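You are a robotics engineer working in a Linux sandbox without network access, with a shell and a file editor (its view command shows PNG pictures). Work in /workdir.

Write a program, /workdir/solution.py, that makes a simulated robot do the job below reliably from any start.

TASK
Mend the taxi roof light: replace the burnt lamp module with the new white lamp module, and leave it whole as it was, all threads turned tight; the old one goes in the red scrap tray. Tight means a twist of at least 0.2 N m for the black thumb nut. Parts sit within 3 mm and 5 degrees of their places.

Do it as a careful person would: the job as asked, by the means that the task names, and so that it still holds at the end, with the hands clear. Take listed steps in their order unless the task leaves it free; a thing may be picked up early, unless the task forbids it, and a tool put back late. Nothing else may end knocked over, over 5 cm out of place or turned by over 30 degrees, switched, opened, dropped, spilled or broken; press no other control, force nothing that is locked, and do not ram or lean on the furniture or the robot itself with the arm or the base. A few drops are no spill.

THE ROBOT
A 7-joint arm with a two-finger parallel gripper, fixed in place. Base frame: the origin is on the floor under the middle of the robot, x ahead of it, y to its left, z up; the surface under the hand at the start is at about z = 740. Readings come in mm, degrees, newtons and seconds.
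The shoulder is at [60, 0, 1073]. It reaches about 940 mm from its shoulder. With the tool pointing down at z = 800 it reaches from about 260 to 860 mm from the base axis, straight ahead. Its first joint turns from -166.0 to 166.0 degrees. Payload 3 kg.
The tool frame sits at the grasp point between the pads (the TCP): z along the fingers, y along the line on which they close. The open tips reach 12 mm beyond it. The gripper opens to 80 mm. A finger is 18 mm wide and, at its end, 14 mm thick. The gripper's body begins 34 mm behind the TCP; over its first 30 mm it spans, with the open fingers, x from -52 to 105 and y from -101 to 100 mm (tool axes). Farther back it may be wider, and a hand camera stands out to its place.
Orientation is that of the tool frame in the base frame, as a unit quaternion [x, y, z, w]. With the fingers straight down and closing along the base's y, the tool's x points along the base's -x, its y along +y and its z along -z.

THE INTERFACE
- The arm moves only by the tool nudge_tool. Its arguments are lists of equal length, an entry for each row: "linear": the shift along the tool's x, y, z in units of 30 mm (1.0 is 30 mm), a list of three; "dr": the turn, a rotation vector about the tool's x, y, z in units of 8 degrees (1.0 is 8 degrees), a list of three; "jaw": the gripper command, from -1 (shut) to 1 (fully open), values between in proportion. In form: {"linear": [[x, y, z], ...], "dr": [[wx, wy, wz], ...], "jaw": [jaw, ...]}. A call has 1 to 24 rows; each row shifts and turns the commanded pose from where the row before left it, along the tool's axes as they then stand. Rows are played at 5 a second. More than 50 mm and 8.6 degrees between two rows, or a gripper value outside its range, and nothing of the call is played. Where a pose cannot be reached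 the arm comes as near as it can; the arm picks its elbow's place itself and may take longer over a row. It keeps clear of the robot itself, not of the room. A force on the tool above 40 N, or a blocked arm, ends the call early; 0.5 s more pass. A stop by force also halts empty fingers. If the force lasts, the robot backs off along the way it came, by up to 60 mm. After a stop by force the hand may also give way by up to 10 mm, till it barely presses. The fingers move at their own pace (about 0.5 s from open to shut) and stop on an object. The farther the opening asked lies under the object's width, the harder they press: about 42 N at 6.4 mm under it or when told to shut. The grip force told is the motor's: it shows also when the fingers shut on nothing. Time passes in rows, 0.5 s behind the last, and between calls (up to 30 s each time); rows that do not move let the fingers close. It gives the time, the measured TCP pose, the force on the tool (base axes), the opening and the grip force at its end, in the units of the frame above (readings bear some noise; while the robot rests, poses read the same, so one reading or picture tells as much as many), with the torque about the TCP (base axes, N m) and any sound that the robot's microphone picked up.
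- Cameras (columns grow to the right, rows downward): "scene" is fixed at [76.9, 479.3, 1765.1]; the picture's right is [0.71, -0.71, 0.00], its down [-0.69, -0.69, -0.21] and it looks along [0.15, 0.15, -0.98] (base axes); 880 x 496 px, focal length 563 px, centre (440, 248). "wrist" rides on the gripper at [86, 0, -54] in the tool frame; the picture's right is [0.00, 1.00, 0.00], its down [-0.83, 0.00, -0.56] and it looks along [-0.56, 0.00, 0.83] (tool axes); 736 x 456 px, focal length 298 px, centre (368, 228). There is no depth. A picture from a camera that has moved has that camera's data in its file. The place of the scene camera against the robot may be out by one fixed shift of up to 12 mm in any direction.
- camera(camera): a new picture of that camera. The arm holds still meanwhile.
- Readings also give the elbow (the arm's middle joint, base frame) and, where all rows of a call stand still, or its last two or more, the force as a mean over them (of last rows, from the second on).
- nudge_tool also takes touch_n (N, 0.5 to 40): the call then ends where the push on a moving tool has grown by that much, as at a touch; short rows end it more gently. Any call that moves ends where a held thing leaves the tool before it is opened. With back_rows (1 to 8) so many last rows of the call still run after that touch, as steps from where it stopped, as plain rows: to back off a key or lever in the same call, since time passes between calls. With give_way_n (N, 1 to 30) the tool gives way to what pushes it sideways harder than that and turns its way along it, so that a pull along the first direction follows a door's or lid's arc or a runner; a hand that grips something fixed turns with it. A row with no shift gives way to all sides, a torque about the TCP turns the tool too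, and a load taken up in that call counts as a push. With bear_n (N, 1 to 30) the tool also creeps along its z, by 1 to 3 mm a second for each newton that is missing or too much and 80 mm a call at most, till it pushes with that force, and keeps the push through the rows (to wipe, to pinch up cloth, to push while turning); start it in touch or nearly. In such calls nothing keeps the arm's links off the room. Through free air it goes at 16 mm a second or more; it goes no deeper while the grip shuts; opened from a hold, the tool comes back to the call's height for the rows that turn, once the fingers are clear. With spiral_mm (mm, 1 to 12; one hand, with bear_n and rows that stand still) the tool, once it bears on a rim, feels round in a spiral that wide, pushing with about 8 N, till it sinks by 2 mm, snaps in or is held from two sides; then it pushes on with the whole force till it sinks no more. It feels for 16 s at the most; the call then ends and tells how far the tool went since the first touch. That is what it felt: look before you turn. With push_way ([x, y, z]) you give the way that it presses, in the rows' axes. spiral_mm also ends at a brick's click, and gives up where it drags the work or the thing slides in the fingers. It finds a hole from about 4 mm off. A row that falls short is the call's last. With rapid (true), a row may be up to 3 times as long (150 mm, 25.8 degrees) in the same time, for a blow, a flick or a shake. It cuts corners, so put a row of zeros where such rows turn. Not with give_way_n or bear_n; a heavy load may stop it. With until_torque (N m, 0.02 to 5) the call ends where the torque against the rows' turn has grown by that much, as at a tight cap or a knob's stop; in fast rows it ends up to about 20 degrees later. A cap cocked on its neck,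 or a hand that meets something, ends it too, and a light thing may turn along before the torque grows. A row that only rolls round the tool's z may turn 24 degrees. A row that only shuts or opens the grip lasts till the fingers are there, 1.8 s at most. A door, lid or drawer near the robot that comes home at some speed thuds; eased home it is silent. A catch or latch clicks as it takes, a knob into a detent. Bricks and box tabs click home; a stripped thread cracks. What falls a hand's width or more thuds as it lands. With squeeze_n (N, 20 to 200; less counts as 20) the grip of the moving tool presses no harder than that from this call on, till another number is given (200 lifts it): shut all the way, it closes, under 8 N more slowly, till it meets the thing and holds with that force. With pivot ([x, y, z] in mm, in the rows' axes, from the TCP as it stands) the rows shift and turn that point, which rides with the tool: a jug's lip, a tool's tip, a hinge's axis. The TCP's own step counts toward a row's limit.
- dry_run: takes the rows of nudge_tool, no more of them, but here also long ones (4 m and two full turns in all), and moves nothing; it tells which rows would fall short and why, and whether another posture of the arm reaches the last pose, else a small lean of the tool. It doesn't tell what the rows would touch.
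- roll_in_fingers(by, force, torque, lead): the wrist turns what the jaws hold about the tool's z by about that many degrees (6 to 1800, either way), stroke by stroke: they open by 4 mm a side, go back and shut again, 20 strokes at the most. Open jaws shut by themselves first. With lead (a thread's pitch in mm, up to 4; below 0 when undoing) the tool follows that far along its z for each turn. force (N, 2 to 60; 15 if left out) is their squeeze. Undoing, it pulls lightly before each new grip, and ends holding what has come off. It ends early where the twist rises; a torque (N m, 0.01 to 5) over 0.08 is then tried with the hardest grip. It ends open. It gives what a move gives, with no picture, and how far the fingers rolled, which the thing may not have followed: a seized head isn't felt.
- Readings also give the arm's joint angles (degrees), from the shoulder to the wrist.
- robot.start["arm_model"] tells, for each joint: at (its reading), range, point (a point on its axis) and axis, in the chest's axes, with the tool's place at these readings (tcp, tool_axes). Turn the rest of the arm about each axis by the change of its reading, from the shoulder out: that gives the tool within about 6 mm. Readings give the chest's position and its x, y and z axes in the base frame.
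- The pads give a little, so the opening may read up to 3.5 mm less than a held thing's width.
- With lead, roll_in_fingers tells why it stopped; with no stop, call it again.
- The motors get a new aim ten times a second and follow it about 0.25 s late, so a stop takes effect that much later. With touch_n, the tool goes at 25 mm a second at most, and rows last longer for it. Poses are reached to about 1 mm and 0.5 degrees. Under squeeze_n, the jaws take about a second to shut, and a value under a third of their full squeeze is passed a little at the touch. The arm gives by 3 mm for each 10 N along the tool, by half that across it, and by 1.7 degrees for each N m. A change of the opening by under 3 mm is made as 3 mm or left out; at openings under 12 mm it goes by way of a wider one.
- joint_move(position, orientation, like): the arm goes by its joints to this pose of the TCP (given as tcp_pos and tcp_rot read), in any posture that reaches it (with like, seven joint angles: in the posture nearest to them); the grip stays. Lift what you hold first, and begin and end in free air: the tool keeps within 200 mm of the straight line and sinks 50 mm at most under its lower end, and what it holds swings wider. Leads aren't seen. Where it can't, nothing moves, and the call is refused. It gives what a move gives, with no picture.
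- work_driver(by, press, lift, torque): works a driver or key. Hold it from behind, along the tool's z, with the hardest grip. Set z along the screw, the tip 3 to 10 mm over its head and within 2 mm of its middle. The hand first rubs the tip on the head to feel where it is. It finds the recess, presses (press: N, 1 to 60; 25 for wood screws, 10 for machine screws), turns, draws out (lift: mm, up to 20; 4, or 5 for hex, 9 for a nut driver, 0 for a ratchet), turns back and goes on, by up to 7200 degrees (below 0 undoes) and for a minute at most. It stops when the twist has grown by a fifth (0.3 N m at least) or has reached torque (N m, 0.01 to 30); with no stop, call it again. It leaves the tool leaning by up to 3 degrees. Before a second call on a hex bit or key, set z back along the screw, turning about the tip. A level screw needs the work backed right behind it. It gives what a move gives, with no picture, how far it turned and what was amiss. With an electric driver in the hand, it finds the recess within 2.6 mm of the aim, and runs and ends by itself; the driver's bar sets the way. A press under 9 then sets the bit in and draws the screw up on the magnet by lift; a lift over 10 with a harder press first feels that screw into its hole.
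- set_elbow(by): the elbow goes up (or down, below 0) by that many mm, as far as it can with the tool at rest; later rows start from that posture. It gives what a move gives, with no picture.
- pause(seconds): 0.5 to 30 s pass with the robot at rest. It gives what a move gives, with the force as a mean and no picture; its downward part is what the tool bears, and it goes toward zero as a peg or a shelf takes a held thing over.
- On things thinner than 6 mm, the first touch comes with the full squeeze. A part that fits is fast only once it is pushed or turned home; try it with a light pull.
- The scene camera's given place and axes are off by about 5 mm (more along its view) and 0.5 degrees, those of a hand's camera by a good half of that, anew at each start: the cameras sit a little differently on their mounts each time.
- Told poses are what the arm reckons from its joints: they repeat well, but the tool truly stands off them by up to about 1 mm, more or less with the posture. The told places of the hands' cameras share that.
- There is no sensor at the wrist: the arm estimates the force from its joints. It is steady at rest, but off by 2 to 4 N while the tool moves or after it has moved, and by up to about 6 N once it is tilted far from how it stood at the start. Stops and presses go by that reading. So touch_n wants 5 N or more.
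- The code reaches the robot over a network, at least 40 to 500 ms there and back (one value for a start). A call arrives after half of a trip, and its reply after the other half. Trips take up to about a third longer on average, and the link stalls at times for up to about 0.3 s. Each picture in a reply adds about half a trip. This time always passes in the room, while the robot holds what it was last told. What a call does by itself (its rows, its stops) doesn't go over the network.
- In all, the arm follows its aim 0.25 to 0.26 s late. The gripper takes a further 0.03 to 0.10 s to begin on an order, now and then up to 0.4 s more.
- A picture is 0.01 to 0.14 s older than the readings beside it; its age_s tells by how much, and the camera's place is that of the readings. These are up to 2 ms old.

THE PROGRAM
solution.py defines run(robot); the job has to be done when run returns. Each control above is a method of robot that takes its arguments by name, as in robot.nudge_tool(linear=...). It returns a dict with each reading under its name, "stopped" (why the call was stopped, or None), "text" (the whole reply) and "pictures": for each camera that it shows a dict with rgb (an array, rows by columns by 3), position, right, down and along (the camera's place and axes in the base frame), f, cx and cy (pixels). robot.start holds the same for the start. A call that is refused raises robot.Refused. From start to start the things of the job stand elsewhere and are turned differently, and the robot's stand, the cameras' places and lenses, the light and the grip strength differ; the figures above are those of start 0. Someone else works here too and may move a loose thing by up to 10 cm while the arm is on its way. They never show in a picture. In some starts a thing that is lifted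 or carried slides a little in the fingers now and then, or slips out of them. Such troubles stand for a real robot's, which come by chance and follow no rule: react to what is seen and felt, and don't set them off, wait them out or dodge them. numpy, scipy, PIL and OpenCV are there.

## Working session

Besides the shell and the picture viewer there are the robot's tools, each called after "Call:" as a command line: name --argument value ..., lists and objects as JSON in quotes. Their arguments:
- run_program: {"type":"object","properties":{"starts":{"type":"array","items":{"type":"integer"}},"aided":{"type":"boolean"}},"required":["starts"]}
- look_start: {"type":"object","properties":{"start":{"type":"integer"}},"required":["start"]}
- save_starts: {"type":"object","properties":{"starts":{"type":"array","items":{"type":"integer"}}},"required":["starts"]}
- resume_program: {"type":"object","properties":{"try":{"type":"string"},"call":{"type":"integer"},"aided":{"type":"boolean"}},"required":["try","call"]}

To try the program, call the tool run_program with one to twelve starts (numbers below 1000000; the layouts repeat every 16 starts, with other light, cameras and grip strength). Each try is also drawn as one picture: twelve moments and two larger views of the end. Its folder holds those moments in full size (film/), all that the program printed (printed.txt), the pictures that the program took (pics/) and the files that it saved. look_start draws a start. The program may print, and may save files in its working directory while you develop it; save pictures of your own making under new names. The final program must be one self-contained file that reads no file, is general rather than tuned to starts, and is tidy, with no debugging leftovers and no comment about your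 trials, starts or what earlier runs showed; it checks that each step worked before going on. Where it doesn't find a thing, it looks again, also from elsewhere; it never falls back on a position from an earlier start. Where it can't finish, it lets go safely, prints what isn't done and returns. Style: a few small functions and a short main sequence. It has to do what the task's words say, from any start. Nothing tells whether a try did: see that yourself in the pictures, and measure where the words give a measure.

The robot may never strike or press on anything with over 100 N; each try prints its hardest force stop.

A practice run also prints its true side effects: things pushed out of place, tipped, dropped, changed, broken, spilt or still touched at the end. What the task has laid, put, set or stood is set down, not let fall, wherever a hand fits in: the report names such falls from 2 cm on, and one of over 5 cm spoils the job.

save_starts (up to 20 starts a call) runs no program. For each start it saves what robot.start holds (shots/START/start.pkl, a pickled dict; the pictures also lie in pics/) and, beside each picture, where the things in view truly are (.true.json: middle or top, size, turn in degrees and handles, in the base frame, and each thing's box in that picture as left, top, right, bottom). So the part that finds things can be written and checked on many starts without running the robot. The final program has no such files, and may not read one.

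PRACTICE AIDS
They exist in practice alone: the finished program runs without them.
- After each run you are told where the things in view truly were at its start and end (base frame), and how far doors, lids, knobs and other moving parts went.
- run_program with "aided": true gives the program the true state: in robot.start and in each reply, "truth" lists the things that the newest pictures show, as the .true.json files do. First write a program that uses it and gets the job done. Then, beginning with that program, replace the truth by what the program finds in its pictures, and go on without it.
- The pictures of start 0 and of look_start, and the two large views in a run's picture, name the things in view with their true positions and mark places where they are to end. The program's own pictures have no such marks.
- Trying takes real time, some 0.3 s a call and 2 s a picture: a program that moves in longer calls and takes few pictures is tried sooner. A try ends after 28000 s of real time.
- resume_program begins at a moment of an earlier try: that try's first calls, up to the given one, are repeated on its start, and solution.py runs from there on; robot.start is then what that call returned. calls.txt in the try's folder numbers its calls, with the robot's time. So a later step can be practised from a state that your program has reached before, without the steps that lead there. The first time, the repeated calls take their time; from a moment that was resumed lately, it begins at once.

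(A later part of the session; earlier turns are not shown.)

```bash
cd /workdir/dev && cat p4.py p5.py
```

```text
# ---------------------------------------------------------------- moving

SHOULDER = np.array([60.0, 0.0, 1073.0])
WRIST_MIDDLE, WRIST_RANGE = 225.0, 164.0      # tool yaw, counted from the arm's direction


def azimuth(point):
    return np.degrees(np.arctan2(point[1] - SHOULDER[1], point[0] - SHOULDER[0]))


def wrist_turn(tool):
    """How far the last joint stands from the middle of its range."""
    return wrap(yaw_of(tool) - azimuth(place_of(tool)) - WRIST_MIDDLE)


def side_lean(tool):
    """The sine of the tool's lean along the line on which the jaws close."""
    return -tool[2, 1]


def turn_left(tool):
    """How much farther the wrist could surely turn at this pose of the tool."""
    return WRIST_RANGE - abs(wrist_turn(tool)) - 50 * abs(side_lean(tool))


def reach_left(tool):
    """How much farther the arm could stretch at this pose of the tool."""
    x, y, z = local(tool, SHOULDER)
    return 719.0 - np.hypot(z + 207.0, np.hypot(x, y) - 88.0)


def route(start, goal, step):
    """Poses along the straight line, turning the way that keeps the wrist off its stops."""
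    def numbers(tool):
        _, pitch, roll = Rotation.from_matrix(tool[:3, :3]).as_euler("ZYX", degrees=True)
        return np.array([*place_of(tool), azimuth(place_of(tool)) + WRIST_MIDDLE + wrist_turn(tool), pitch, roll % 360])

    a, b = numbers(start), numbers(goal)
    count = int(max(np.linalg.norm((b - a)[:3]) / step, np.linalg.norm((b - a)[3:]) / 7.5)) + 1
    return [pose(*row) for row in np.linspace(a, b, count + 1)]


class Arm:
    def __init__(self, robot):
        self.robot, self.reading = robot, robot.start
        self.aim, self.opening = self.at, 80.0
        self.sounds = ""

    @property
    def at(self):
        tool = pose(*self.reading["tcp_pos"])
        tool[:3, :3] = Rotation.from_quat(self.reading["tcp_rot"]).as_matrix()
        return tool

    @property
    def width(self):
        return self.reading["gripper_width"]

    @property
    def holding(self):
        return self.opening == 0 and self.width > 10

    def play(self, rows, **options):
        """Play rows of (step in the tool frame, opening). False if they were stopped."""
        for first in range(0, len(rows), 24):
            steps, openings = zip(*rows[first:first + 24])
            self.reading = self.robot.nudge_tool(linear=[(place_of(step) / 30).tolist() for step in steps],
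                                                 dr=[(turn_of(step) / 8).tolist() for step in steps],
                                                 jaw=[opening / 40 - 1 for opening in openings], **options)
            self.opening = openings[-1]
            self.sounds += str(self.reading.get("heard", ""))
            if self.reading["stopped"] or "out of reach" in self.reading["text"]:
                return False
        return True

    def move(self, goal, step=40.0, trust=1.0, **options):
        """Go straight to a pose. With less trust in the reading, less of the last move's scatter is passed on."""
        poses = route(trust * self.at + (1 - trust) * self.aim, goal, step)
        self.aim = goal
        return self.play([(relative(a, b), self.opening) for a, b in zip(poses, poses[1:])], **options)

    def rise(self, by, step=10.0, **options):
        return self.move(shifted(self.at, z=by), step, **options)

    def settle(self, goal, within=0.25):
        """Take out what the joints' friction has left of the way to a nearby goal."""
        for _ in range(5):
            if max(apart(self.at, goal)) > within:
                self.move(goal, 5)

    def jaws(self, opening):
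        self.play([(np.eye(4), opening)])


# ---------------------------------------------------------------- the bench and what is on it

CEILING = TABLE + 180                         # the hand is over everything at this height
CELL = 5.0                                    # the table is mapped in square cells
CELLS = np.stack(np.meshgrid(*[np.arange(-1200, 1200, CELL)] * 2, [TABLE], indexing="ij"), axis=-1)[:, :, 0]


class Part:
    """A thing of the job. It lies by itself, or rides on a holder: the light's base or the arm."""

    def __init__(self, name, shape, colour, period=180, grip_height=0.0, width=0.0):
        self.name, self.shape, self.colour, self.period = name, shape, colour, period
        self.grip, self.width = tool_pose((0, 0, grip_height), 0), width
        self.grip_period = 360 if shape is HOOD else period
        self.holder = self.offset = None

    @property
    def at(self):
        return self.holder.at @ self.offset if self.holder else self.offset

    def put(self, at, holder=None):
        self.holder, self.offset = holder, relative(holder.at, at) if holder else at


class Table:
    """Where the table is bare, and how far it is to other things that lie or stand on it."""

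    def __init__(self, wrist_views, scene_views, parts):
        bare = np.zeros(CELLS.shape[:2], bool)
        for view in wrist_views:
            steep = np.linalg.norm(CELLS - place_of(view.camera), axis=-1) < 2.2 * (view.camera[2, 3] - TABLE)
            bare |= steep & view.sample(large_patches(view.colours["table"], 0.1), CELLS)
        bare = large_patches(bare, 1)
        outline = cv2.convexHull(np.argwhere(bare)[:, ::-1].astype(np.int32))
        top = cv2.fillConvexPoly(np.zeros(bare.shape), outline, 1) > 0
        for part in parts:
            bare |= top & (abs(local(part.at, CELLS)) < part.shape.corners.max(axis=0) + 35).all(axis=-1)
        other = ndimage.binary_opening(ndimage.binary_erosion(top, iterations=3) & ~bare)
        white = np.all([view.sample(view.colours["white"], CELLS) for view in scene_views], axis=0)
        sheets = ndimage.binary_opening(ndimage.binary_closing(white & other, iterations=6), np.ones((7, 7)))
        leaflets = ndimage.binary_dilation(sheets, iterations=8, mask=other)
        self.gaps = [CELL * ndimage.distance_transform_edt(free) for free in (bare, ~other, ~leaflets)]

    def gaps_at(self, points):
        cells = np.round((points - CELLS[0, 0])[:, :2] / CELL).astype(int).clip(0, len(CELLS) - 1)
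        return [gaps[tuple(cells.T)] for gaps in self.gaps]

    def support(self, points):
        """How much bare table there is around all of the points."""
        return self.gaps_at(points)[0].min()

    def clearance(self, points):
        _, low, tall = self.gaps_at(points)
        heights = points[:, 2] - TABLE
        return min(np.maximum(low, heights - 35).min(), (tall + 0.2 * heights * (tall > 0)).min())


def easiest(options, strains, slack=0.0):
    """The option whose strains add up to the least, then those within `slack` of it."""
    rated, limit = [], np.inf
    for option in options:
        total = 0.0
        for strain in strains(option):
            total += max(strain, 0.0)
            if total >= limit:
                break
        else:
            rated.append((total, option))
            limit = min(limit, total + slack)
    if not rated:
        raise Trouble("it is out of the arm's reach")
    return [option for total, option in sorted(rated, key=lambda pair: pair[0]) if total <= limit]


def hand_points(tool, opening):
    fingers = [shape.cloud + (0, side * opening / 2, 0) for side, shape in FINGERS.items()]
    return apply(tool, np.vstack([HAND, *fingers]))


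class Bench:
    def __init__(self, robot):
        self.robot, self.arm = robot, Arm(robot)
        self.mount = np.eye(4)
        self.table = None
        self.base = Part("light's base", BASE, "dark")
        self.hood = Part("hood", HOOD, "yellow", grip_height=51, width=46)
        self.nuts = [Part("thumb nut", NUT, "dark", period=36, grip_height=17, width=26.5) for _ in STUDS]
        self.new = Part("new module", MODULE, "white", grip_height=16, width=17.5)
        self.old = Part("burnt module", MODULE, "dark", grip_height=16, width=17.5)
        self.tray = Part("scrap tray", TRAY, "red")
        self.light = [self.base, self.hood, *self.nuts]
        self.seats = {self.hood: pose(z=DECK), **{nut: pose(x, 0, DECK + TAB) for nut, x in zip(self.nuts, STUDS)}}
        self.home = self.astray = None

    @property
    def parts(self):
        return [part for part in (*self.light, self.new, self.old, self.tray) if part.offset is not None]

    @property
    def held(self):
        return next((part for part in self.parts if part.holder is self.arm), None)

    def riders(self, part):
        return [rider for rider in self.light if rider.holder is part]

    def seat(self, part):
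        return self.base.at @ self.seats[part]

    def view(self, camera="wrist"):
        screens = {part: (part.shape, part.at) for part in self.parts}
        for side, shape in FINGERS.items():
            screens[side] = shape, self.arm.at @ pose(y=side * (self.arm.width / 2 - 2))
        picture = self.robot.camera(camera=camera)["pictures"][camera]
        return View(picture, self.mount if camera == "wrist" else np.eye(4), screens)

    def clearance(self, points, apart_from=()):
        gaps = [part.shape.distance(part.at, points) for part in self.parts
                if part not in apart_from and part.holder is not self.arm]
        return min([*gaps, self.table.clearance(points) if self.table else np.inf])

    def strains(self, tool, opening, apart_from=(), spare_reach=40.0):
        """By how much a pose of the tool falls short of easy reach and of room around the hand."""
        for margin, wanted in ((reach_left(tool), spare_reach), (turn_left(tool), 15)):
            yield wanted - margin if margin > 3 else np.inf
        points = hand_points(tool, opening)
        yield 20 * (TABLE + 5 - points[:len(HAND), 2].min())
        yield 20 * (TABLE + 1.5 - points[:, 2].min())
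        gap = self.clearance(points, apart_from)
        yield max(5 * (12 - gap), 100 * (4 - gap))

    def travel(self, goal):
        """Go to a pose in free air, at the lowest height that clears everything on the way."""
        arm, held = self.arm, self.held
        load = apply(held.offset, held.shape.cloud) if held else np.empty((0, 3))
        for z in np.arange(min(max(arm.at[2, 3], goal[2, 3]), CEILING), CEILING + 5, 5):
            ends = [shifted(end, z=max(z - end[2, 3], 0)) for end in (arm.at, goal)]
            swept = [np.vstack([hand_points(tool, arm.width), apply(tool, load)]) for tool in route(*ends, 15)]
            if self.clearance(np.vstack(swept)) > 9:
                break
        for stop in (*ends, goal):
            if max(apart(arm.at, stop)) > 2 and not arm.move(stop, 14 if held else 40):
                self.check_grip()
                if arm.reading["stopped"] or stop is not ends[0]:
                    raise Trouble("the arm was stopped on its way")

    def check_grip(self):
        if self.held and not self.arm.holding:
            raise Trouble(f"the {self.held.name} slipped out of the fingers")

    def view_from(self, tool):
        """Look with the hand's camera from there, or from higher up and nearer if need be."""
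        inward = -pose(yaw=azimuth(place_of(tool)))[:2, 0]
        options = [shifted(tool, *back * inward, up) for back in range(0, 300, 10) for up in (0, 15, 35)]
        self.travel(easiest(options, lambda option: self.strains(option, self.arm.width, spare_reach=15))[0])
        return self.view()

    def overview(self, direction, distance=420.0):
        """Look with both cameras, the hand high up."""
        tool = pose(*SHOULDER, direction) @ tool_pose((np.clip(distance, 420, 760), 0, -20), 180)
        return [self.view_from(tool), self.view("scene")]

    def overview_of(self, point, turn=0.0, back=0.0):
        return self.overview(azimuth(point) + turn, np.linalg.norm((point - SHOULDER)[:2]) - back)


# ---------------------------------------------------------------- finding and measuring

def spot(bench, part, views, foot=TABLE):
    """The best sighting of a part that is near its last place and is no other part; None if there is none."""
    others = [other for other in bench.parts if part not in (other, other.holder)]
    seen = [(score, at) for view in views for score, at in sightings(view, part, foot)
            if (part.offset is None or apart(part.at, at)[0] < 160)
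            and all(other.shape.distance(other.at, apply(at, [part.shape.middle])) > 6 for other in others)]
    score, at = max(seen, key=lambda sighting: sighting[0], default=(0, None))
    if score < 0.45:
        return None
    return at if part.offset is None else aligned(at, yaw_of(part.at), part.period)


def search(bench, part, around, views=(), foot=TABLE):
    """Find a part in the given views, or else by looking around."""
    at = spot(bench, part, views, foot)
    for turn, back in ((0, 130), (0, 0), (-15, 0), (15, 0), (30, 200), (-30, 200)):
        if at is None:
            at = spot(bench, part, bench.overview_of(around, turn, back), foot)
    if at is None:
        raise Trouble(f"the {part.name} is nowhere to be seen")
    return at


def find_light(bench, around, views=()):
    """Find the closed light by its hood. The base's x axis is taken the way that suits the wrist."""
    hood = search(bench, bench.hood, around, views, TABLE + DECK)
    yaw = azimuth(place_of(hood)) + WRIST_MIDDLE if bench.base.offset is None else yaw_of(bench.base.at)
    bench.base.put(aligned(shifted(hood, z=-DECK), yaw, 180))


def calibrate(bench):
    """Find how the hand's camera really sits, by looking at the light from all round."""
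    base = bench.base
    end = min((place_of(nut.at) for nut in bench.nuts), key=lambda point: np.linalg.norm(point - SHOULDER))
    views = [bench.view_from(tool_pose(end + (0, 0, height), azimuth(end) + WRIST_MIDDLE + turn))
             for turn, height in ((-45, 200), (-110, 110), (20, 110), (90, 110))] + close_views(bench, base)
    at, share = fit(base, base.at, views, LYING, (24, 16, 10, 6, 4, 3, 2, 2), bench.riders(base), (3, 3, 4, 0.4, 0.4, 0.4))
    if share < 0.8:
        raise Trouble("the light could not be measured")
    base.put(at)
    bench.mount = relative(views[0].told, views[0].camera)


def survey(bench):
    scene = bench.view("scene")
    middle = scene.at_height(scene.centre, TABLE)
    views = [view for turn in (20, -25) for view in bench.overview(azimuth(middle) + turn)]
    find_light(bench, middle, views)
    for part in bench.light[1:]:
        part.put(bench.seat(part), bench.base)
    middle = place_of(bench.base.at)
    views += bench.overview_of(middle)
    find_light(bench, middle, views[::2])
    for part in (bench.tray, bench.new):
        part.put(search(bench, part, middle, views))
    bench.table = Table(views[::2], views[1:4:2], bench.parts)
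    calibrate(bench)
    bench.home = bench.base.at


def close_views(bench, part, yaw=0.0):
    """Look at both ends of a long part, or from right above a small one."""
    if part in (bench.base, bench.hood):
        return [bench.view_from(part.at @ tool_pose((x, 0, 150), 0)) for x in (-160, 110)]
    return [bench.view_from(tool_pose(place_of(part.at) + (0, 0, 110 if part is bench.tray else 85), yaw))]


def measure(bench, part, yaw=0.0):
    """Take a close look at a part on the table; find it again if it has been moved."""
    around = [pose(*point) for point in circle(12, 0, sides=6)[1:]]
    part.put(on_table(part.at))
    for _ in range(3):
        views = close_views(bench, part, yaw)
        at, share = best_fit(part, views, LYING, around, bench.riders(part))
        if share > (0.5 if part is bench.tray else 0.7):
            part.put(at)
            return views
        if bench.hood.holder is part:
            find_light(bench, place_of(part.at))
        else:
            part.put(search(bench, part, place_of(part.at), views))
    raise Trouble(f"the {part.name} could not be measured")


def confirm(bench, part, view):
    """Make sure that the part is still about where it was. Returns its pose as this view has it."""
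    at, share = fit(part, part.at, [view], (3, 3, 1, 3, 0, 0), riders=bench.riders(part))
    if share < 0.4 or max(apart(at, part.at)) > 5:
        raise Trouble(f"the {part.name} is no longer where it was")
    return at


def review(bench):
    """See whether the loose things still lie where they were. The scene camera is the less exact one."""
    wrist, scene = bench.overview_of(place_of(bench.base.at))
    for part in bench.parts:
        if part.holder is None and part is not bench.base:
            at, doubt = spot(bench, part, [wrist]), 6
            if at is None:
                at, doubt = spot(bench, part, [scene]), 28
            if at is not None and apart(at, part.at)[0] > doubt:
                part.put(at)
```

```bash
cd /workdir/dev && sed -n 1,330p p6.py
```

```text
# ---------------------------------------------------------------- handling parts

Grip = namedtuple("Grip", "tool hold width oddness")     # the tool's pose, and the same in the held part's frame


def far_grips(part):
    """Grips on a module with more reach: by its sides or ends, leaning, off its middle or askew."""
    for lean, turn, off, skew in itertools.product((0, 10, -10, 18, -18, 24, -24, 32, 40), range(0, 360, 90), (0, 1), (0, -18, 18)):
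        width, spare = (45.5, 8) if turn % 180 else (part.width, 16)
        pinch = pose(yaw=turn) @ pose(-np.sign(lean) * off * spare, 0, 12)
        hand = tool_pose((0, 0, 0), 0, lean) @ pose(z=-7)
        yield Grip(part.at @ pinch @ pose(yaw=skew) @ hand, pinch @ hand, width, 1 + abs(lean) / 5 + 8 * off + abs(skew))


def grips(bench, part, any_way=True, apart_from=()):
    """The easiest grips on a part where it lies."""
    holds = [pose(yaw=turn) @ part.grip for turn in range(0, 360, part.grip_period)]
    options = [Grip(part.at @ hold, hold, part.width, 0) for hold in holds]
    if any_way and part.shape is MODULE:
        options += far_grips(part)

    def strains(grip):
        yield grip.oddness + abs(wrist_turn(grip.tool)) / 1000
        yield from bench.strains(grip.tool, grip.width + 16, [part, *apart_from], spare_reach=20)

    return easiest(options, strains, slack=4)


def lose(bench, part):
    """Note that a part has to be looked for and put on a free place before the job goes on."""
    part.put(on_table(part.at))
    bench.astray = part


def approach(bench, part, tool, opening):
    """Bring the open fingers down around a part, after a last look that it is still there."""
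    arm = bench.arm
    arm.jaws(opening)
    bench.travel(shifted(tool, z=35))
    confirm(bench, part.holder or part, bench.view())
    if not arm.move(tool, 5, touch_n=14):
        raise Trouble("the fingers met something on their way down")
    arm.settle(tool)


def shut(bench, part, width):
    bench.arm.jaws(0)
    if abs(bench.arm.width - width) > 3:
        raise Trouble(f"the jaws did not get hold of the {part.name}")


def lift(bench, part, by=25.0):
    """Raise a part that the jaws have just shut on. If it starts to slide out, put it straight back."""
    arm, width = bench.arm, bench.arm.width
    part.put(aligned(part.at, yaw_of(arm.at), part.grip_period), arm)
    lifted = arm.rise(by, 6)
    bench.check_grip()
    if not lifted or arm.width < width - 4:
        arm.rise(-by, 3, touch_n=12)
        arm.jaws(min(width + 14, 80))
        raise Trouble(f"the {part.name} could not be lifted")


def pick(bench, part, any_way=False):
    """Take a part from the table, after a fresh look at it."""
    measure(bench, part, yaw_of(grips(bench, part)[0].tool))
    grip = grips(bench, part, any_way)[0]
    if part is not bench.hood and HOOD.distance(bench.hood.at, hand_points(grip.tool, grip.width)) < 2:
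        lose(bench, part)
        raise Trouble(f"the {part.name} lies too near the hood")
    approach(bench, part, grip.tool, grip.width + 20)
    shut(bench, part, grip.width)
    part.put(grip.tool @ np.linalg.inv(grip.hold))
    lift(bench, part)


def check_hold(bench, part, view):
    """Measure how the part sits in the fingers now. False if that cannot be seen."""
    bench.check_grip()
    freedom = (0 if part is bench.hood else 3, 1, 3, 15 if part.shape is NUT else 0.3, 5, 0)
    slides = [pose(x, 0, z, 0, pitch) for pitch in (0, -10, 10) for x, z in ((0, -3), (0, -7), (0, 4), (-4, 0), (4, 0))]
    at, share = best_fit(part, [view], freedom, slides)
    if share > 0.65:
        part.put(at, bench.arm)
    return share > 0.65


def tool_for(part, target):
    """The pose of the tool that brings a held part to the target."""
    return target @ np.linalg.inv(part.offset)


def lower(bench, part, target, entry=0.0):
    """Lower a held part to its target, lined up from `entry` above it on. Returns how far above it stopped."""
    arm, tool = bench.arm, tool_for(part, target)
    stages = (9, 1), (6, 1), (4, 0.5), (2.5, 0.35)
    if all(arm.move(shifted(tool, z=entry + height), 5, trust, touch_n=14) for height, trust in stages):
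        arm.move(shifted(tool, z=-2), 1.2, 0.25, touch_n=12)
    bench.check_grip()
    return arm.at[2, 3] - tool[2, 3]


def line_up(bench, part):
    """Hold a part over its seat and measure both in one picture, as far as they show."""
    bench.travel(shifted(tool_for(part, bench.seat(part)), z=46 if part.shape is NUT else 30))
    view = bench.view()
    if part.shape is NUT:
        confirm(bench, bench.base, view)
    if part.shape is MODULE:
        bench.base.put(confirm(bench, bench.base, view))
    if not check_hold(bench, part, view):
        raise Trouble(f"the {part.name} sits badly in the fingers")
    if part.shape is NUT:
        part.put(part.at @ pose(yaw=yaw_of(bench.arm.at) - yaw_of(part.at)), bench.arm)


def insert(bench, part, entry, play, raised=0.0):
    """Lower a held part into its seat. Where it meets the rim, look again and try a little aside."""
    for asides in ([(0, 0, 0)], [(0, 0, 0), *circle(play, 0, sides=4)[1:]], circle(2 * play, 0, sides=8)[1:]):
        line_up(bench, part)
        if any(lower(bench, part, bench.seat(part) @ pose(x, y, raised), entry) < 3 for x, y, _ in asides):
            return
    raise Trouble(f"the {part.name} did not go into its place")


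def drawn_back(tool, share=1.0):
    """Where a tool that leans sideways is clear of what it has let go, or that share of the way."""
    return shifted(tool, *share * 75 * side_lean(tool) * tool[:2, 1])


def release(bench, part, at, holder=None):
    """Let go and rise. A part that stands on an edge is first drawn over its tipping point in a loose grip."""
    arm, tool, width = bench.arm, bench.arm.at, bench.arm.width
    if abs(side_lean(tool)) > 0.4:
        arm.jaws(width + 3.5)
        arm.move(drawn_back(tool, 0.28), 1.5)
    arm.jaws(min(width + 14, 80))
    if abs(side_lean(tool)) > 0.4:
        arm.move(drawn_back(tool), 2)
    part.put(at, holder)
    arm.rise(40)


def free_spot(bench, part, keep_clear, rest=pose()):
    """The nearest bare place for a part that the hand can reach and that leaves the given room free."""
    grip = np.linalg.inv(part.offset) if part is bench.held else part.grip
    here, yaw = place_of(part.at), yaw_of(part.at)
    turns = {turn: pose(yaw=yaw + turn) for turn in range(-180, 180, 10 if part is bench.hood else 30)}
    places = CELLS[::3, ::3][bench.table.gaps[0][::3, ::3] > 35]
    places = places[np.linalg.norm((places - SHOULDER)[:, :2], axis=1) < 760]
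    options = sorted((distance + abs(turn), turn, index)
                     for index, distance in enumerate(np.linalg.norm(places - here, axis=1)) for turn in turns)
    margin = 15 if part is bench.hood else 30
    bulk = np.unique(np.vstack([part.shape.cloud, apply(rest, part.shape.cloud)]), axis=0)

    def strains(option):
        effort, turn, index = option
        yield effort / 50
        at = turns[turn].copy()
        at[:3, 3] = places[index]
        points = apply(at, bulk)
        yield 5 * (margin - bench.table.support(points))
        yield from (5 * (15 - gap) for gap in room_left(part, at, keep_clear))
        yield 5 * (margin - bench.clearance(points, [part]))
        tool = at @ rest @ grip
        yield from bench.strains(tool, part.width + 30, [part])
        for later in (drawn_back(tool), aligned(at, azimuth(places[index]) + WRIST_MIDDLE, part.grip_period) @ part.grip):
            if max(apart(tool, later)) > 10:
                yield from bench.strains(later, part.width + 18, [part])

    _, turn, index = easiest(options, strains)[0]
    return shifted(turns[turn], *places[index])


def work_room(bench):
    """The room that the hand needs while the hood is off: for each errand, the ways of doing it."""
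    errands = [[bench.base.at @ pose(x, 0, DECK) @ bench.new.grip] for x in SOCKETS]
    if bench.old.holder is not bench.tray:
        errands.append([at @ bench.old.grip for at in tray_places(bench, [bench.hood])])
    fetches = grips(bench, bench.new, apart_from=[bench.hood])
    errands.append([grip.tool for grip in fetches if fetches[0].oddness or not grip.oddness])
    return [[hand_points(tool, 60) for tool in ways] for ways in errands]


def room_left(part, at, errands):
    """For each errand, how far a part that lay there would be from the best way of doing it."""
    return (max(part.shape.distance(at, way) for way in ways) for ways in errands)


def set_down(bench, part, target, holder=None):
    short = lower(bench, part, target)
    release(bench, part, target, holder)
    if short > 6:
        lose(bench, part)
        raise Trouble(f"the {part.name} met something on its way down")


def park(bench, part, rest=pose()):
    """Set a held part down on the table, out of the way of the work; tilted as `rest` says."""
    level, keep_clear = tilt_of(rest) < 1, []
    if level and part in bench.light and bench.new.holder is None:
        keep_clear = work_room(bench)
        if part is not bench.hood:
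            keep_clear.append([apply(free_spot(bench, bench.hood, keep_clear), HOOD.cloud * (1.1, 1.5, 1))])
    target = free_spot(bench, part, keep_clear, rest) @ rest
    bench.travel(shifted(tool_for(part, target), z=20))
    if level:
        check_hold(bench, part, bench.view())
    set_down(bench, part, target)


# ---------------------------------------------------------------- the light as a whole

def working_place(bench):
    """The nearest place for the light where the hand can turn both nuts."""
    start = bench.base.at
    shifts = range(-180, 181, 15)
    options = sorted((np.linalg.norm([x, y, 4 * turn]), x, y, turn) for x in shifts for y in shifts for turn in range(-24, 25, 8))

    def strains(option):
        effort, x, y, turn = option
        yield effort / 30 + 10 * (effort > 0)
        tools = [start @ pose(x, y, 0, turn) @ bench.seats[nut] @ pose(yaw=roll) @ nut.grip
                 for nut in bench.nuts for roll in (-STROKE, STROKE)]
        yield from (30 - reach_left(tool) for tool in tools)
        for share, margin in ((1, 30), (0.66, 10), (0.33, 10)) if effort else ():
            points = apply(start @ pose(share * x, share * y, 0, share * turn), BASE.cloud)
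            yield 20 * (10 - bench.table.support(points))
            yield 200 * (1 - bench.clearance(points, bench.light) / margin)
        for tool in tools:
            yield from bench.strains(tool, 36, bench.light, spare_reach=35)

    _, x, y, turn = easiest(options, strains)[0]
    return start @ pose(x, y, 0, turn)


def slide_light(bench, goal):
    """Take the closed light by its hood and slide it over the table, bearing part of its weight."""
    arm, hood = bench.arm, bench.hood
    approach(bench, hood, hood.at @ hood.grip, 70)
    shut(bench, hood, hood.width)
    arm.rise(6, 2)
    grip = relative(bench.base.at, arm.at)
    arm.move(goal @ grip, 6)
    bench.base.put(on_table(arm.at @ np.linalg.inv(grip)))
    arm.rise(-6, 2)
    arm.jaws(70)
    arm.rise(40)


def move_light(bench, goal):
    for _ in range(3):
        measure(bench, bench.base)
        distance, angle = apart(bench.base.at, goal)
        if distance < 3 and angle < 2:
            return
        slide_light(bench, goal)
    raise Trouble("the light did not slide to its place")


def bring_light_near(bench):
    move_light(bench, working_place(bench))


def return_light(bench):
    move_light(bench, bench.home)


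# ---------------------------------------------------------------- the thumb nuts

STROKE = 21.0                    # the hand can roll this far either way beside the hood
THREAD = 6.0                     # the length of thread that holds, at 1 mm a turn
FIRM_TWIST = 0.35                # N m
STROKES_A_TURN = 10              # each stroke takes the ten-sided nut on by one side


def over_nut(bench, nut, roll=0.0):
    """The tool's pose for turning a nut, at one height that suits the whole thread and clears the hood."""
    return bench.seat(nut) @ pose(z=5, yaw=roll) @ nut.grip


def turns_undone(bench, nut):
    return relative(bench.seat(nut), nut.at)[2, 3]


def spin(bench, nut, turns):
    """Turn a free-running nut stroke by stroke: up by that many turns, or down if they are negative."""
    arm, rest, way = bench.arm, np.eye(4), np.sign(turns)
    forth, back = pose(yaw=-way * STROKE), pose(yaw=way * STROKE)
    stroke = [(rest, 19), (forth, 19), (forth, 19), (rest, 33), (back, 33), (back, 33)]
    for _ in range(round(abs(turns) * STROKES_A_TURN / 4)):
        if not (arm.move(over_nut(bench, nut, -way * STROKE)) and arm.play(stroke * 4)):
            raise Trouble("the hand was stopped while turning a nut")
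        raised = np.clip(turns_undone(bench, nut) + way * 4 / STROKES_A_TURN, 0, THREAD)
        nut.put(shifted(bench.seat(nut), z=raised), bench.base)


def measure_stud(bench, nut):
    """Measure the base, going most by the view from above this nut's stud, and how high the nut stands on it."""
    base = bench.base
    view = measure(bench, base)[bench.nuts.index(nut)]
    base.put(fit(base, base.at, [view], (0.5, 0.5, 0, 0, 0, 0), (3, 2))[0])
    if nut.holder is base:
        at, share = best_fit(nut, [view], (0, 0, 4, 15, 0, 0), [pose(z=z, yaw=18) for z in (0, -5, 5)])
        if share > 0.65:
            nut.put(at, base)
        elif turns_undone(bench, nut) > THREAD - 1:
            lose(bench, nut)
            raise Trouble("a nut has come off its stud")


def reach_for_nut(bench, nut):
    measure_stud(bench, nut)
    approach(bench, nut, over_nut(bench, nut), 36)


def comes_off(bench, nut):
    """Pull lightly at the nut. If the thread still holds it, let go again."""
    arm = bench.arm
    arm.move(over_nut(bench, nut, STROKE - 3))
    shut(bench, nut, nut.width)
    hold = relative(arm.at, bench.seat(nut) @ pose(z=THREAD, yaw=STROKE - 3))
    height, force = arm.at[2, 3], arm.reading["ft_force"][2]
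    arm.rise(5, 2)
    if arm.at[2, 3] - height > 3.5 and force - arm.reading["ft_force"][2] < 5:
        nut.put(arm.at @ hold)
        return True
    arm.rise(-5, 2)
```

```bash
cd /workdir/dev && sed -n 330,800p p6.py; cat dbg.py x3.py
```

```text
    arm.rise(-5, 2)
    arm.jaws(33)
    return False


def remove_nut(bench, nut):
    if nut.holder is bench.base:
        review(bench)
        reach_for_nut(bench, nut)
        spin(bench, nut, THREAD - turns_undone(bench, nut))
        for _ in range(10):
            spin(bench, nut, 0.4)
            if comes_off(bench, nut):
                break
        else:
            raise Trouble("a nut does not come off its stud")
        lift(bench, nut, 15)
        park(bench, nut)


def firm_stroke(bench, nut):
    """One slow stroke with the hardest grip. True if the twist got firm and the jaws rode over the nut's corners."""
    arm, widths, twists = bench.arm, [], []
    arm.move(over_nut(bench, nut, STROKE))
    shut(bench, nut, nut.width)
    for _ in range(10):
        widths.append(arm.width)
        arm.play([(pose(yaw=STROKE / 5), 0)])
        twists.append(arm.reading["wrist_torque"][2])
    widths.append(arm.width)
    arm.jaws(34)
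    return np.ptp(twists) > FIRM_TWIST and max(widths - np.minimum.accumulate(widths)) > 0.55


def tighten(bench, nut):
    firm = 0
    for _ in range(24):
        firm += firm_stroke(bench, nut)
        if firm == 2:
            return True
    return False


def refit_nut(bench, nut):
    if nut.holder is not bench.base:
        measure_stud(bench, nut)
        pick(bench, nut)
        insert(bench, nut, entry=7, play=1.3, raised=THREAD)
        release(bench, nut, shifted(bench.seat(nut), z=THREAD), bench.base)
    reach_for_nut(bench, nut)
    spin(bench, nut, -max(turns_undone(bench, nut), 0))
    tight = tighten(bench, nut)
    bench.arm.rise(40)
    measure_stud(bench, nut)
    if turns_undone(bench, nut) > 1.5:
        remove_nut(bench, nut)
        raise Trouble("a nut did not run down its thread")
    if not tight:
        raise Trouble("a nut did not get tight")


# ---------------------------------------------------------------- the hood and the modules

def remove_hood(bench):
    hood = bench.hood
    if hood.holder is bench.base:
        review(bench)
        measure(bench, bench.base)
        approach(bench, hood, hood.at @ hood.grip, 64)
        shut(bench, hood, hood.width)
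        lift(bench, hood)
        park(bench, hood)


def make_room(bench):
    """Park the hood anew if things have been moved so that it is in the way."""
    hood = bench.hood
    review(bench)
    measure(bench, hood)
    if min(room_left(hood, hood.at, work_room(bench))) < 3:
        pick(bench, hood)
        park(bench, hood)


def refit_hood(bench):
    hood = bench.hood
    measure(bench, bench.base)
    pick(bench, hood)
    insert(bench, hood, entry=18, play=1.5)
    release(bench, hood, bench.seat(hood), bench.base)


def find_burnt(bench):
    """The burnt module is the dark one of the three."""
    views = measure(bench, bench.base)
    brightness = []
    for x in SOCKETS:
        top = apply(bench.base.at, cloud((x - 20, -6, DECK + 15), (x + 20, 6, DECK + 15), 3))
        brightness.append(np.median(views[-1].sample(views[-1].image[..., 1], top)))
    darkest, second, _ = np.argsort(brightness)
    if brightness[darkest] > 0.7 * brightness[second]:
        raise Trouble("no module looks burnt")
    bench.seats[bench.old] = bench.seats[bench.new] = pose(SOCKETS[darkest], 0, DECK)
    bench.old.put(bench.seat(bench.old), bench.base)
    bench.base.shape = base_shape(np.delete(SOCKETS, darkest))


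def tray_places(bench, apart_from=()):
    options = [(np.hypot(x, y), bench.tray.at @ pose(x, y, 4, turn))
               for x in (0, -15, 15) for y in (0, -25, 25) for turn in range(0, 360, 90)]

    def strains(option):
        tool = option[1] @ bench.old.grip
        yield option[0] / 5 + abs(wrist_turn(tool)) / 1000
        yield from bench.strains(tool, 32, [bench.tray, *apart_from], spare_reach=20)

    return [at for _, at in easiest(options, strains, slack=6)]


def scrap_burnt(bench):
    old, tray = bench.old, bench.tray
    if old.holder is tray:
        return
    make_room(bench)
    measure(bench, tray, yaw_of(tray_places(bench)[0]))
    if old.holder is bench.base:
        measure(bench, bench.base)
        approach(bench, old, old.at @ old.grip, 32)
        shut(bench, old, old.width)
        lift(bench, old)
    else:
        pick(bench, old, any_way=True)
    target = tray_places(bench)[0]
    bench.travel(shifted(tool_for(old, target), z=45))
    view = bench.view()
    confirm(bench, tray, view)
    check_hold(bench, old, view)
    set_down(bench, old, target, tray)


def press_home(bench, part):
    """Push till the module clicks in."""
    arm = bench.arm
    arm.rise(-13, 1, touch_n=26)
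    if not arm.sounds:
        raise Trouble(f"the {part.name} did not click in")


def fit_new(bench):
    new = bench.new
    make_room(bench)
    measure(bench, new, yaw_of(grips(bench, new)[0].tool))
    if grips(bench, new)[0].oddness:
        pick(bench, new, any_way=True)
        park(bench, new)
    measure(bench, bench.base)
    pick(bench, new)
    bench.arm.sounds = ""
    insert(bench, new, entry=RIM, play=0.8)
    press_home(bench, new)
    release(bench, new, bench.seat(new), bench.base)


# ---------------------------------------------------------------- parts that have fallen

def likely_poses(bench, part, views):
    """Resting poses near the part's last place that lie on its colour and whose outlines lie near edges."""
    shape, steps = part.shape, np.arange(-240, 241, 4)
    places = place_of(on_table(part.at)) + list(itertools.product(steps, steps, (0, 16)))
    places = places[bench.table.gaps_at(places)[0] > 0]
    cores = places + 0.8 * shape.middle
    coloured = [view.sample(closed(view.colours[part.colour], 61 if shape is HOOD else 15), cores) for view in views]
    seen = [view.sees(cores, view.screens) for view in views]
    places = places[np.sum(seen * np.where(coloured, 1, -3), axis=0) > 0]
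    nearness = [np.exp(-ndimage.distance_transform_edt(cv2.Canny(np.uint8(15 * np.sqrt(view.image)), 20, 40) == 0) / 4)
                for view in views]
    rolls, yaw_step = {HOOD: ((0, 25, 75, 98, 122, 180), 4), NUT: ((0, 37, 90, 180), 30), MODULE: ((0, 90, 180), 15)}[shape]
    for roll in rolls:
        rated = []
        for yaw in range(0, 360 if roll % 180 else part.period, yaw_step):
            rest = shape.resting(pose(yaw=yaw, roll=roll))
            rest = shifted(rest, *-apply(rest, shape.middle)[:2])
            scores = np.zeros(len(places))
            for view, near in zip(views, nearness):
                outline = shape.points[shape.outline(shifted(rest, *place_of(part.at)), place_of(view.camera))]
                scores += view.sample(near, places[:, None] + apply(rest, outline[::len(outline) // 50 + 1])).mean(axis=1)
            rated += [(scores[k], shifted(rest, *places[k])) for k in np.argsort(-scores)[:4]]
        yield from (at for _, at in sorted(rated, key=lambda pair: -pair[0])[:16])


def find_fallen(bench, part):
    """Find how a fallen part lies, from three sides: first from high up, then from near."""
    def merit(result):
        at, share = result
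        sunk = TABLE - apply(at, part.shape.corners)[:, 2].min()
        return share - max(sunk - 2, 0) / 10 - tilt_of(at) / 1500

    yaw = yaw_of(part.at)
    bench.arm.jaws(80)
    for height in (240, 200 if part is bench.hood else 125):
        over = place_of(on_table(part.at)) + (0, 0, height)
        views = [bench.view_from(tool_pose(over, azimuth(over) + WRIST_MIDDLE + turn)) for turn in (-110, 0, 110)]
        for view in views:
            del view.screens[part], view.screens[bench.tray]
        fits = [fit(part, guess, views, (10, 10, 10, 20, 20, 20), (12, 8, 5, 3, 2)) for guess in likely_poses(bench, part, views)]
        at, share = max(fits, key=merit, default=(part.at, 0))
        if share > 0.5:
            part.put(aligned(at, yaw, 180) if part is bench.hood else at)
    if share < 0.65:
        raise Trouble(f"the fallen {part.name} is nowhere to be seen")


def fallen_grips(part):
    """Grips on a part however it lies, each with the tilt that is left when the hand has leant all it can."""
    if part.shape is HOOD and tilt_of(part.at) < 50:
        yield part.grip, part.width, pose()
    elif part.shape is HOOD:
        for side, turn in itertools.product((-1, 1), (0, 180)):
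            hand = tool_pose((0, 0, 0), turn)
            yield pose(0, 23.3 * side, 35, roll=-90 * side) @ hand, 69.5, pose(roll=42 * side)
            yield pose(z=12, roll=180) @ hand, 55.5, pose(roll=140 * side)
    else:
        turns, height = (range(0, 360, 18), 11.5) if part.shape is NUT else (range(0, 360, 90), 8)
        for turn, lean, back in itertools.product(turns, range(-180, 180, 4), (7, 10)):
            hold, last = (tool_pose((0, 0, height), turn, angle) for angle in (lean, np.clip(lean, -26, 44)))
            width = 45.5 if part.shape is MODULE and turn % 180 else part.width
            yield hold @ pose(z=-back), width, last @ np.linalg.inv(hold)


def stand_up(bench, part):
    """Take a fallen part as it lies and set it down upright, or tilted so little that it rocks that way."""
    def strains(option):
        hold, width, left = option
        tool = part.at @ hold
        yield np.inf if tilt_of(tool) < 130 else tilt_of(left) + (360 - tilt_of(tool) - tilt_of(hold)) / 20
        yield np.linalg.norm(place_of(hold) - part.shape.middle) + 20 * abs(side_lean(tool))
        yield from bench.strains(tool, width + 12, [part], spare_reach=20)

    hold, width, left = easiest(fallen_grips(part), strains)[0]
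    approach(bench, part, part.at @ hold, min(width + 16, 80))
    shut(bench, part, width)
    lift(bench, part)
    park(bench, part, shifted(part.shape.resting(left), z=1.5))


def recover(bench):
    """Get a fallen part upright onto a free place; the burnt module may stay in the tray."""
    part = bench.astray
    for handled in range(5):
        find_fallen(bench, part)
        if part is bench.old and TRAY.distance(bench.tray.at, apply(part.at, [part.shape.middle])) <= 0:
            part.put(part.at, bench.tray)
        elif not handled or max(apart(part.at, on_table(part.at))) > 6:
            stand_up(bench, part)
            continue
        bench.astray = None
        return
    raise Trouble(f"the {part.name} could not be stood up")


# ---------------------------------------------------------------- the job

def let_go(bench):
    """Set down what the hand holds, and draw it back."""
    arm, held = bench.arm, bench.held
    if held and arm.holding:
        arm.rise(25, 6)
        bench.check_grip()
        park(bench, held)
        return
    if held:
        lose(bench, held)
    arm.jaws(min(arm.width + 14, 80))
    arm.rise(40)


def attempt(bench, step, *parts):
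    """Do a step, beginning it again if something goes wrong. True if it got done."""
    for tried in range(8):
        try:
            if tried:
                let_go(bench)
            if tried and bench.astray:
                recover(bench)
            step(bench, *parts)
            return True
        except (Trouble, bench.robot.Refused) as trouble:
            print(f"{step.__name__}: {trouble}")
    return False


def withdraw(bench):
    bench.overview(azimuth(place_of(bench.base.at)))


def run(robot):
    bench = Bench(robot)
    steps = [(survey,), (bring_light_near,), *((remove_nut, nut) for nut in bench.nuts), (remove_hood,),
             (find_burnt,), (scrap_burnt,), (fit_new,),
             (refit_hood,), *((refit_nut, nut) for nut in bench.nuts), (return_light,), (withdraw,)]
    for done, step in enumerate(steps):
        if not attempt(bench, *step):
            attempt(bench, let_go)
            print("Not done:", ", ".join(left[0].__name__.replace("_", " ") for left in steps[done:]))
            return
    print("The light is mended.")


# ======== development harness (not part of the final file)
import pickle as _pk, time as _tm, traceback as _tb
np.set_printoptions(precision=2,suppress=True,linewidth=250)
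_L=open('log.txt','w'); _S={'n':0,'clock':0,'pic':0,'truth':[],'depth':0}
def six(T): return np.r_[T[:3,3],Rotation.from_matrix(T[:3,:3]).as_euler('ZYX',degrees=True)]
def _log(*a): print(f"{_S['n']:4d} {_S['clock']:6.1f}",' '*_S['depth'],*a,file=_L,flush=True)
class _R:
    def __init__(s,r): s.r=r; s.start=r.start; s.Refused=r.Refused
    def __getattr__(s,name):
        def call(**kw):
            _S['n']+=1; o=getattr(s.r,name)(**kw); _S['clock']=o.get('clock',_S['clock'])
            if name=='camera':
                _S['pic']+=1; _S['truth']=[t for t in o.get('truth',[]) if 'centre' in t]
            ex={k:v for k,v in o.items() if (k in('stopped','heard','fingers rolled') or 'reach' in k or 'touch' in k or 'lef' in k) and v}
            if ex or name=='roll_in_fingers': _log('  *',name,ex,o.get('tcp_pos'),'F',o.get('ft_force'),'w',o.get('gripper_width'))
            if name=='nudge_tool' and len(kw['jaw'])==1 and kw['jaw'][0]==-1 and abs(kw['dr'][0][2]-STROKE/40)<1e-6: _S.setdefault('tw',[]).append((o['wrist_torque'][2],o['gripper_width']))
            elif _S.get('tw'): _log('  twist',*(' '.join(map(str,c))+' |' for c in zip(*_S.pop('tw'))))
            return o
        return call
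def _short(x):
    if isinstance(x,Part): return x.name
    if isinstance(x,np.ndarray) and x.shape==(4,4): return str(six(x))
    if isinstance(x,(float,np.floating)): return f'{x:.2f}'
    if isinstance(x,(int,bool,str,np.bool_)): return str(x)
    return ''
def _trace(name):
    f=globals()[name]
    def g(*a,**k):
        _log(name,*[_short(x) for x in a[1:]]); _S['depth']+=1; t=_tm.process_time()
        try: r=f(*a,**k)
        except Exception as e:
            if not hasattr(e,'seen'): e.seen=1; _log('!!',name,repr(e),'w',a[0].arm.width)
            raise
        finally: _S['depth']-=1
        if _short(r) or name in('shut','press_home','lift'):
            o=a[0].arm.reading; _log(' =',name,_short(r),o['tcp_pos'],'F',o['ft_force'],'w',o['gripper_width'],o['grip_force'],f'cpu{_tm.process_time()-t:.0f}')
        return r
    g.__name__=name; globals()[name]=g
for _n in 'make_room recover find_fallen stand_up insert firm_stroke survey calibrate search measure review pick shut lift check_hold lower release free_spot park working_place slide_light bring_light_near return_light spin comes_off remove_nut tighten refit_nut remove_hood refit_hood find_burnt scrap_burnt press_home fit_new let_go withdraw inspect pull_out recover_fallen'.split():
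    if _n in globals(): _trace(_n)
_fit=fit
_TN={"light's base":'base','hood':'hood','thumb nut':'nut','new module':'white','burnt module':'burnt','scrap tray':'tray'}
def fit(part,guess,views,freedom,searches=(8,5,3,2),*a,**k):
    at,q=_fit(part,guess,views,freedom,searches,*a,**k)
    if searches!=(4,3,2) and not freedom[5]:
        c=apply(at,part.shape.middle); T=[t for t in _S['truth'] if _TN[part.name] in t['name']]; e=''
        if T: t=min(T,key=lambda t:np.linalg.norm(t['centre']-c)); e=f"truth-est {(t['centre']-c).round(1)} {wrap(t['yaw']-yaw_of(at),part.period):.1f} tilt {t['tilt']}"
        _log(' fit',part.name,f'{q:.2f}','d',six(relative(guess,at)),'v',[getattr(v,'k',0) for v in views],e)
        _F.append((_S['n'],part.name,at,[getattr(v,'k',0) for v in views]))
    return at,q
_V={};_F=[]
_view=Bench.view
def _v(self,camera='wrist'):
    v=_view(self,camera); v.k=_S['n']
    _V[v.k]=dict(cam=v.camera,f=v.focal,c=v.centre,kind=camera,pic=_S['pic'],truth=_S['truth'],tool=self.arm.at,screens=[(getattr(p,'name',p),s[1]) for p,s in v.screens.items()]); return v
Bench.view=_v
_run=run
def run(robot):
    try: _run(_R(robot))
    finally:
        _pk.dump((_V,_F),open('views.pkl','wb')); _log('cpu',_tm.process_time())
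if 'confirm' in globals():
    _confirm=confirm
    def confirm(bench,part,view):
        _log('confirm',part.name)
        return _confirm(bench,part,view)

_ff=find_fallen
def find_fallen(bench,part):
    g=part.at
    try: _ff(bench,part)
    finally:
        c=apply(part.at,part.shape.middle); ks=list(_V)[-6:]; T=[t for k in ks for t in _V[k]['truth'] if _TN[part.name] in t['name']]
        t=min(T,key=lambda t:np.linalg.norm(t['centre']-c),default=None); _F.append((_S['n'],'fallen '+part.name,g,ks))
        _log(' FALLEN',part.name,c.round(),'tilt',round(tilt_of(part.at)),'truth',t and ((t['centre']-c).round(),t['tilt']))

# injected drops
_rng=np.random.default_rng(int(_tm.time()*1e6)%2**31); _D={'armed':False}; _lift=lift; _trav=Bench.travel
def lift(bench,part,*a):
    _lift(bench,part,*a); _D['armed']=not bench.astray and _rng.random()<_D.get(id(part),0.8)
def _travel(self,goal):
    arm=self.arm
    if not(_D['armed'] and self.held): return _trav(self,goal)
    _D['armed']=False; _D[id(self.held)]=0.35; r=route(arm.at,goal,5); g=r[int(np.clip(_rng.uniform(-.1,1.1),0,.999)*len(r))]
    for k in range(20):
        if self.clearance(np.vstack([apply(g@self.held.offset,self.held.shape.cloud),hand_points(g,40)]))<9: g=shifted(g,z=5)
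    if self.held is not self.hood and _rng.random()<.5: g=shifted(g,z=25)@pose(pitch=_rng.uniform(-25,25),roll=_rng.uniform(-25,25))
    _trav(self,g); _log('DROP',self.held.name,six(arm.at)); arm.jaws(arm.width+6); arm.play([(np.eye(4),arm.opening)]*2); arm.jaws(0); self.check_grip(); _trav(self,goal)
Bench.travel=_travel
```

```bash
cd /workdir; ls; ls -d */022* | head -20; d=$(ls -d */022*44* | head -1); ls $d; grep -n "remove_hood" -A40 $d/log.txt | cut -c1-220 | head -90
```

```text
__pycache__
dev
pics
runs
shots
solution.py
start0
runs/022_start32
runs/022_start33
runs/022_start34
runs/022_start35
runs/022_start36
runs/022_start39
runs/022_start40
runs/022_start42
runs/022_start44
runs/022_start45
runs/022_start46
runs/022_start53
calls.txt
film
film.png
log.txt
pics
printed.txt
solution.py
views.pkl
97: 218  616.1  remove_hood
98- 218  616.1   review
99- 222  621.9   measure light's base
100- 227  630.6     fit light's base 0.99 d [ 0.38 -0.36  0.   -0.08  0.    0.  ] v [225, 227] truth-est [-0.2 -0.4  9. ] 0.2 tilt 0
101- 231  635.4   confirm light's base
102- 231  635.4    fit light's base 0.98 d [0.   0.07 0.05 0.04 0.   0.  ] v [231] truth-est [-0.3 -0.5  8.9] 0.1 tilt 0
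103- 237  644.1   shut hood 46
104- 238  645.9    = shut  [223.4, 669.1, 804.9] F [-2.0, -1.4, 0.5] w 45.9 37.9 cpu0
105- 238  645.9   lift hood
106- 239  647.8    = lift  [223.5, 669.0, 829.6] F [-1.3, -0.3, -2.2] w 45.9 38.0 cpu0
107- 239  647.8   park hood
108- 239  647.8    free_spot hood  [0. 0. 0. 0. 0. 0.]
109- 239  647.8     = free_spot [255.   450.   740.   -48.15   0.     0.  ] [223.5, 669.0, 829.6] F [-1.3, -0.3, -2.2] w 45.9 38.0 cpu8
110- 243  661.8    check_hold hood 
111- 243  661.8      fit hood 1.00 d [ 0.   -0.21 -0.37 -0.09 -0.14  0.  ] v [243] truth-est [-0.6 -0.3  0.5] 0.4 tilt 0
112- 243  661.8     = check_hold True [254.8, 449.9, 810.8] F [-1.0, -0.1, 0.0] w 45.9 37.9 cpu0
113- 243  661.8    lower hood [255.   450.   740.   -48.15   0.     0.  ]
114- 248  669.0     = lower -0.37 [255.7, 449.7, 790.9] F [1.0, 0.0, 3.1] w 45.9 37.9 cpu0
115- 248  669.0    release hood [255.   450.   740.   -48.15   0.     0.  ] 
116- 250  672.1  find_burnt
117- 250  672.1   measure light's base
118- 255  679.2     fit light's base 0.97 d [0.19 0.16 0.   0.02 0.   0.  ] v [253, 255] truth-est [-0.5 -0.5  9. ] 0.1 tilt 0
119- 255  679.2  scrap_burnt
120- 255  679.2   make_room
121- 255  679.2    review
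122- 259  684.7    measure hood
123- 264  692.8      fit hood 0.99 d [ 0.14  0.24  0.   -0.18  0.    0.  ] v [262, 264] truth-est [-0.3 -0.1  0. ] 0.3 tilt 0
124- 264  692.8   measure scrap tray 37.36
125- 267  698.2     fit scrap tray 0.54 d [-2.77  9.85  0.   -0.83  0.    0.  ] v [267] truth-est [-7.9 10.1 -0.5] 0.5 tilt 0
126- 267  698.2     fit scrap tray 0.76 d [ 3.09 -0.58  0.   -0.25  0.    0.  ] v [267] truth-est [-0.7  0.6 -0.5] -0.1 tilt 0
127- 267  698.2     fit scrap tray 0.58 d [ 2.95 -0.45  0.   -0.51  0.    0.  ] v [267] truth-est [-8.  10.3 -0.5] 0.1 tilt 0
128- 267  698.2     fit scrap tray 0.58 d [ 8.95  9.94  0.   -0.51  0.    0.  ] v [267] truth-est [-8.  10.3 -0.5] 0.1 tilt 0
129- 267  698.2     fit scrap tray 0.38 d [  2.61 -14.34   0.    -0.57   0.     0.  ] v [267] truth-est [-35.7 -10.4  -0.5] 0.2 tilt 0
130- 267  698.2     fit scrap tray 0.41 d [  4.09 -14.45   0.     0.07   0.     0.  ] v [267] truth-est [-27.6 -21.2  -0.5] -0.4 tilt 0
131- 267  698.2     fit scrap tray 0.74 d [-2.28  9.85  0.    0.31  0.    0.  ] v [267] truth-est [-0.3  0.1 -0.5] -0.7 tilt 0
132- 267  698.2   measure light's base
133- 273  709.5     fit light's base 0.97 d [0.07 0.24 0.   0.03 0.   0.  ] v [270, 273] truth-est [-0.6 -0.7  9. ] 0.1 tilt 0
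134- 277  715.5   confirm light's base
135- 277  715.5    fit light's base 0.94 d [-0.09  0.15  0.49  0.05  0.    0.  ] v [277] truth-est [-0.6 -0.9  8.5] 0.1 tilt 0
136- 283  724.5   shut burnt module 17.50
137- 284  725.7    = shut  [224.3, 669.5, 769.5] F [-2.3, -2.2, 0.1] w 17.0 38.2 cpu0
```

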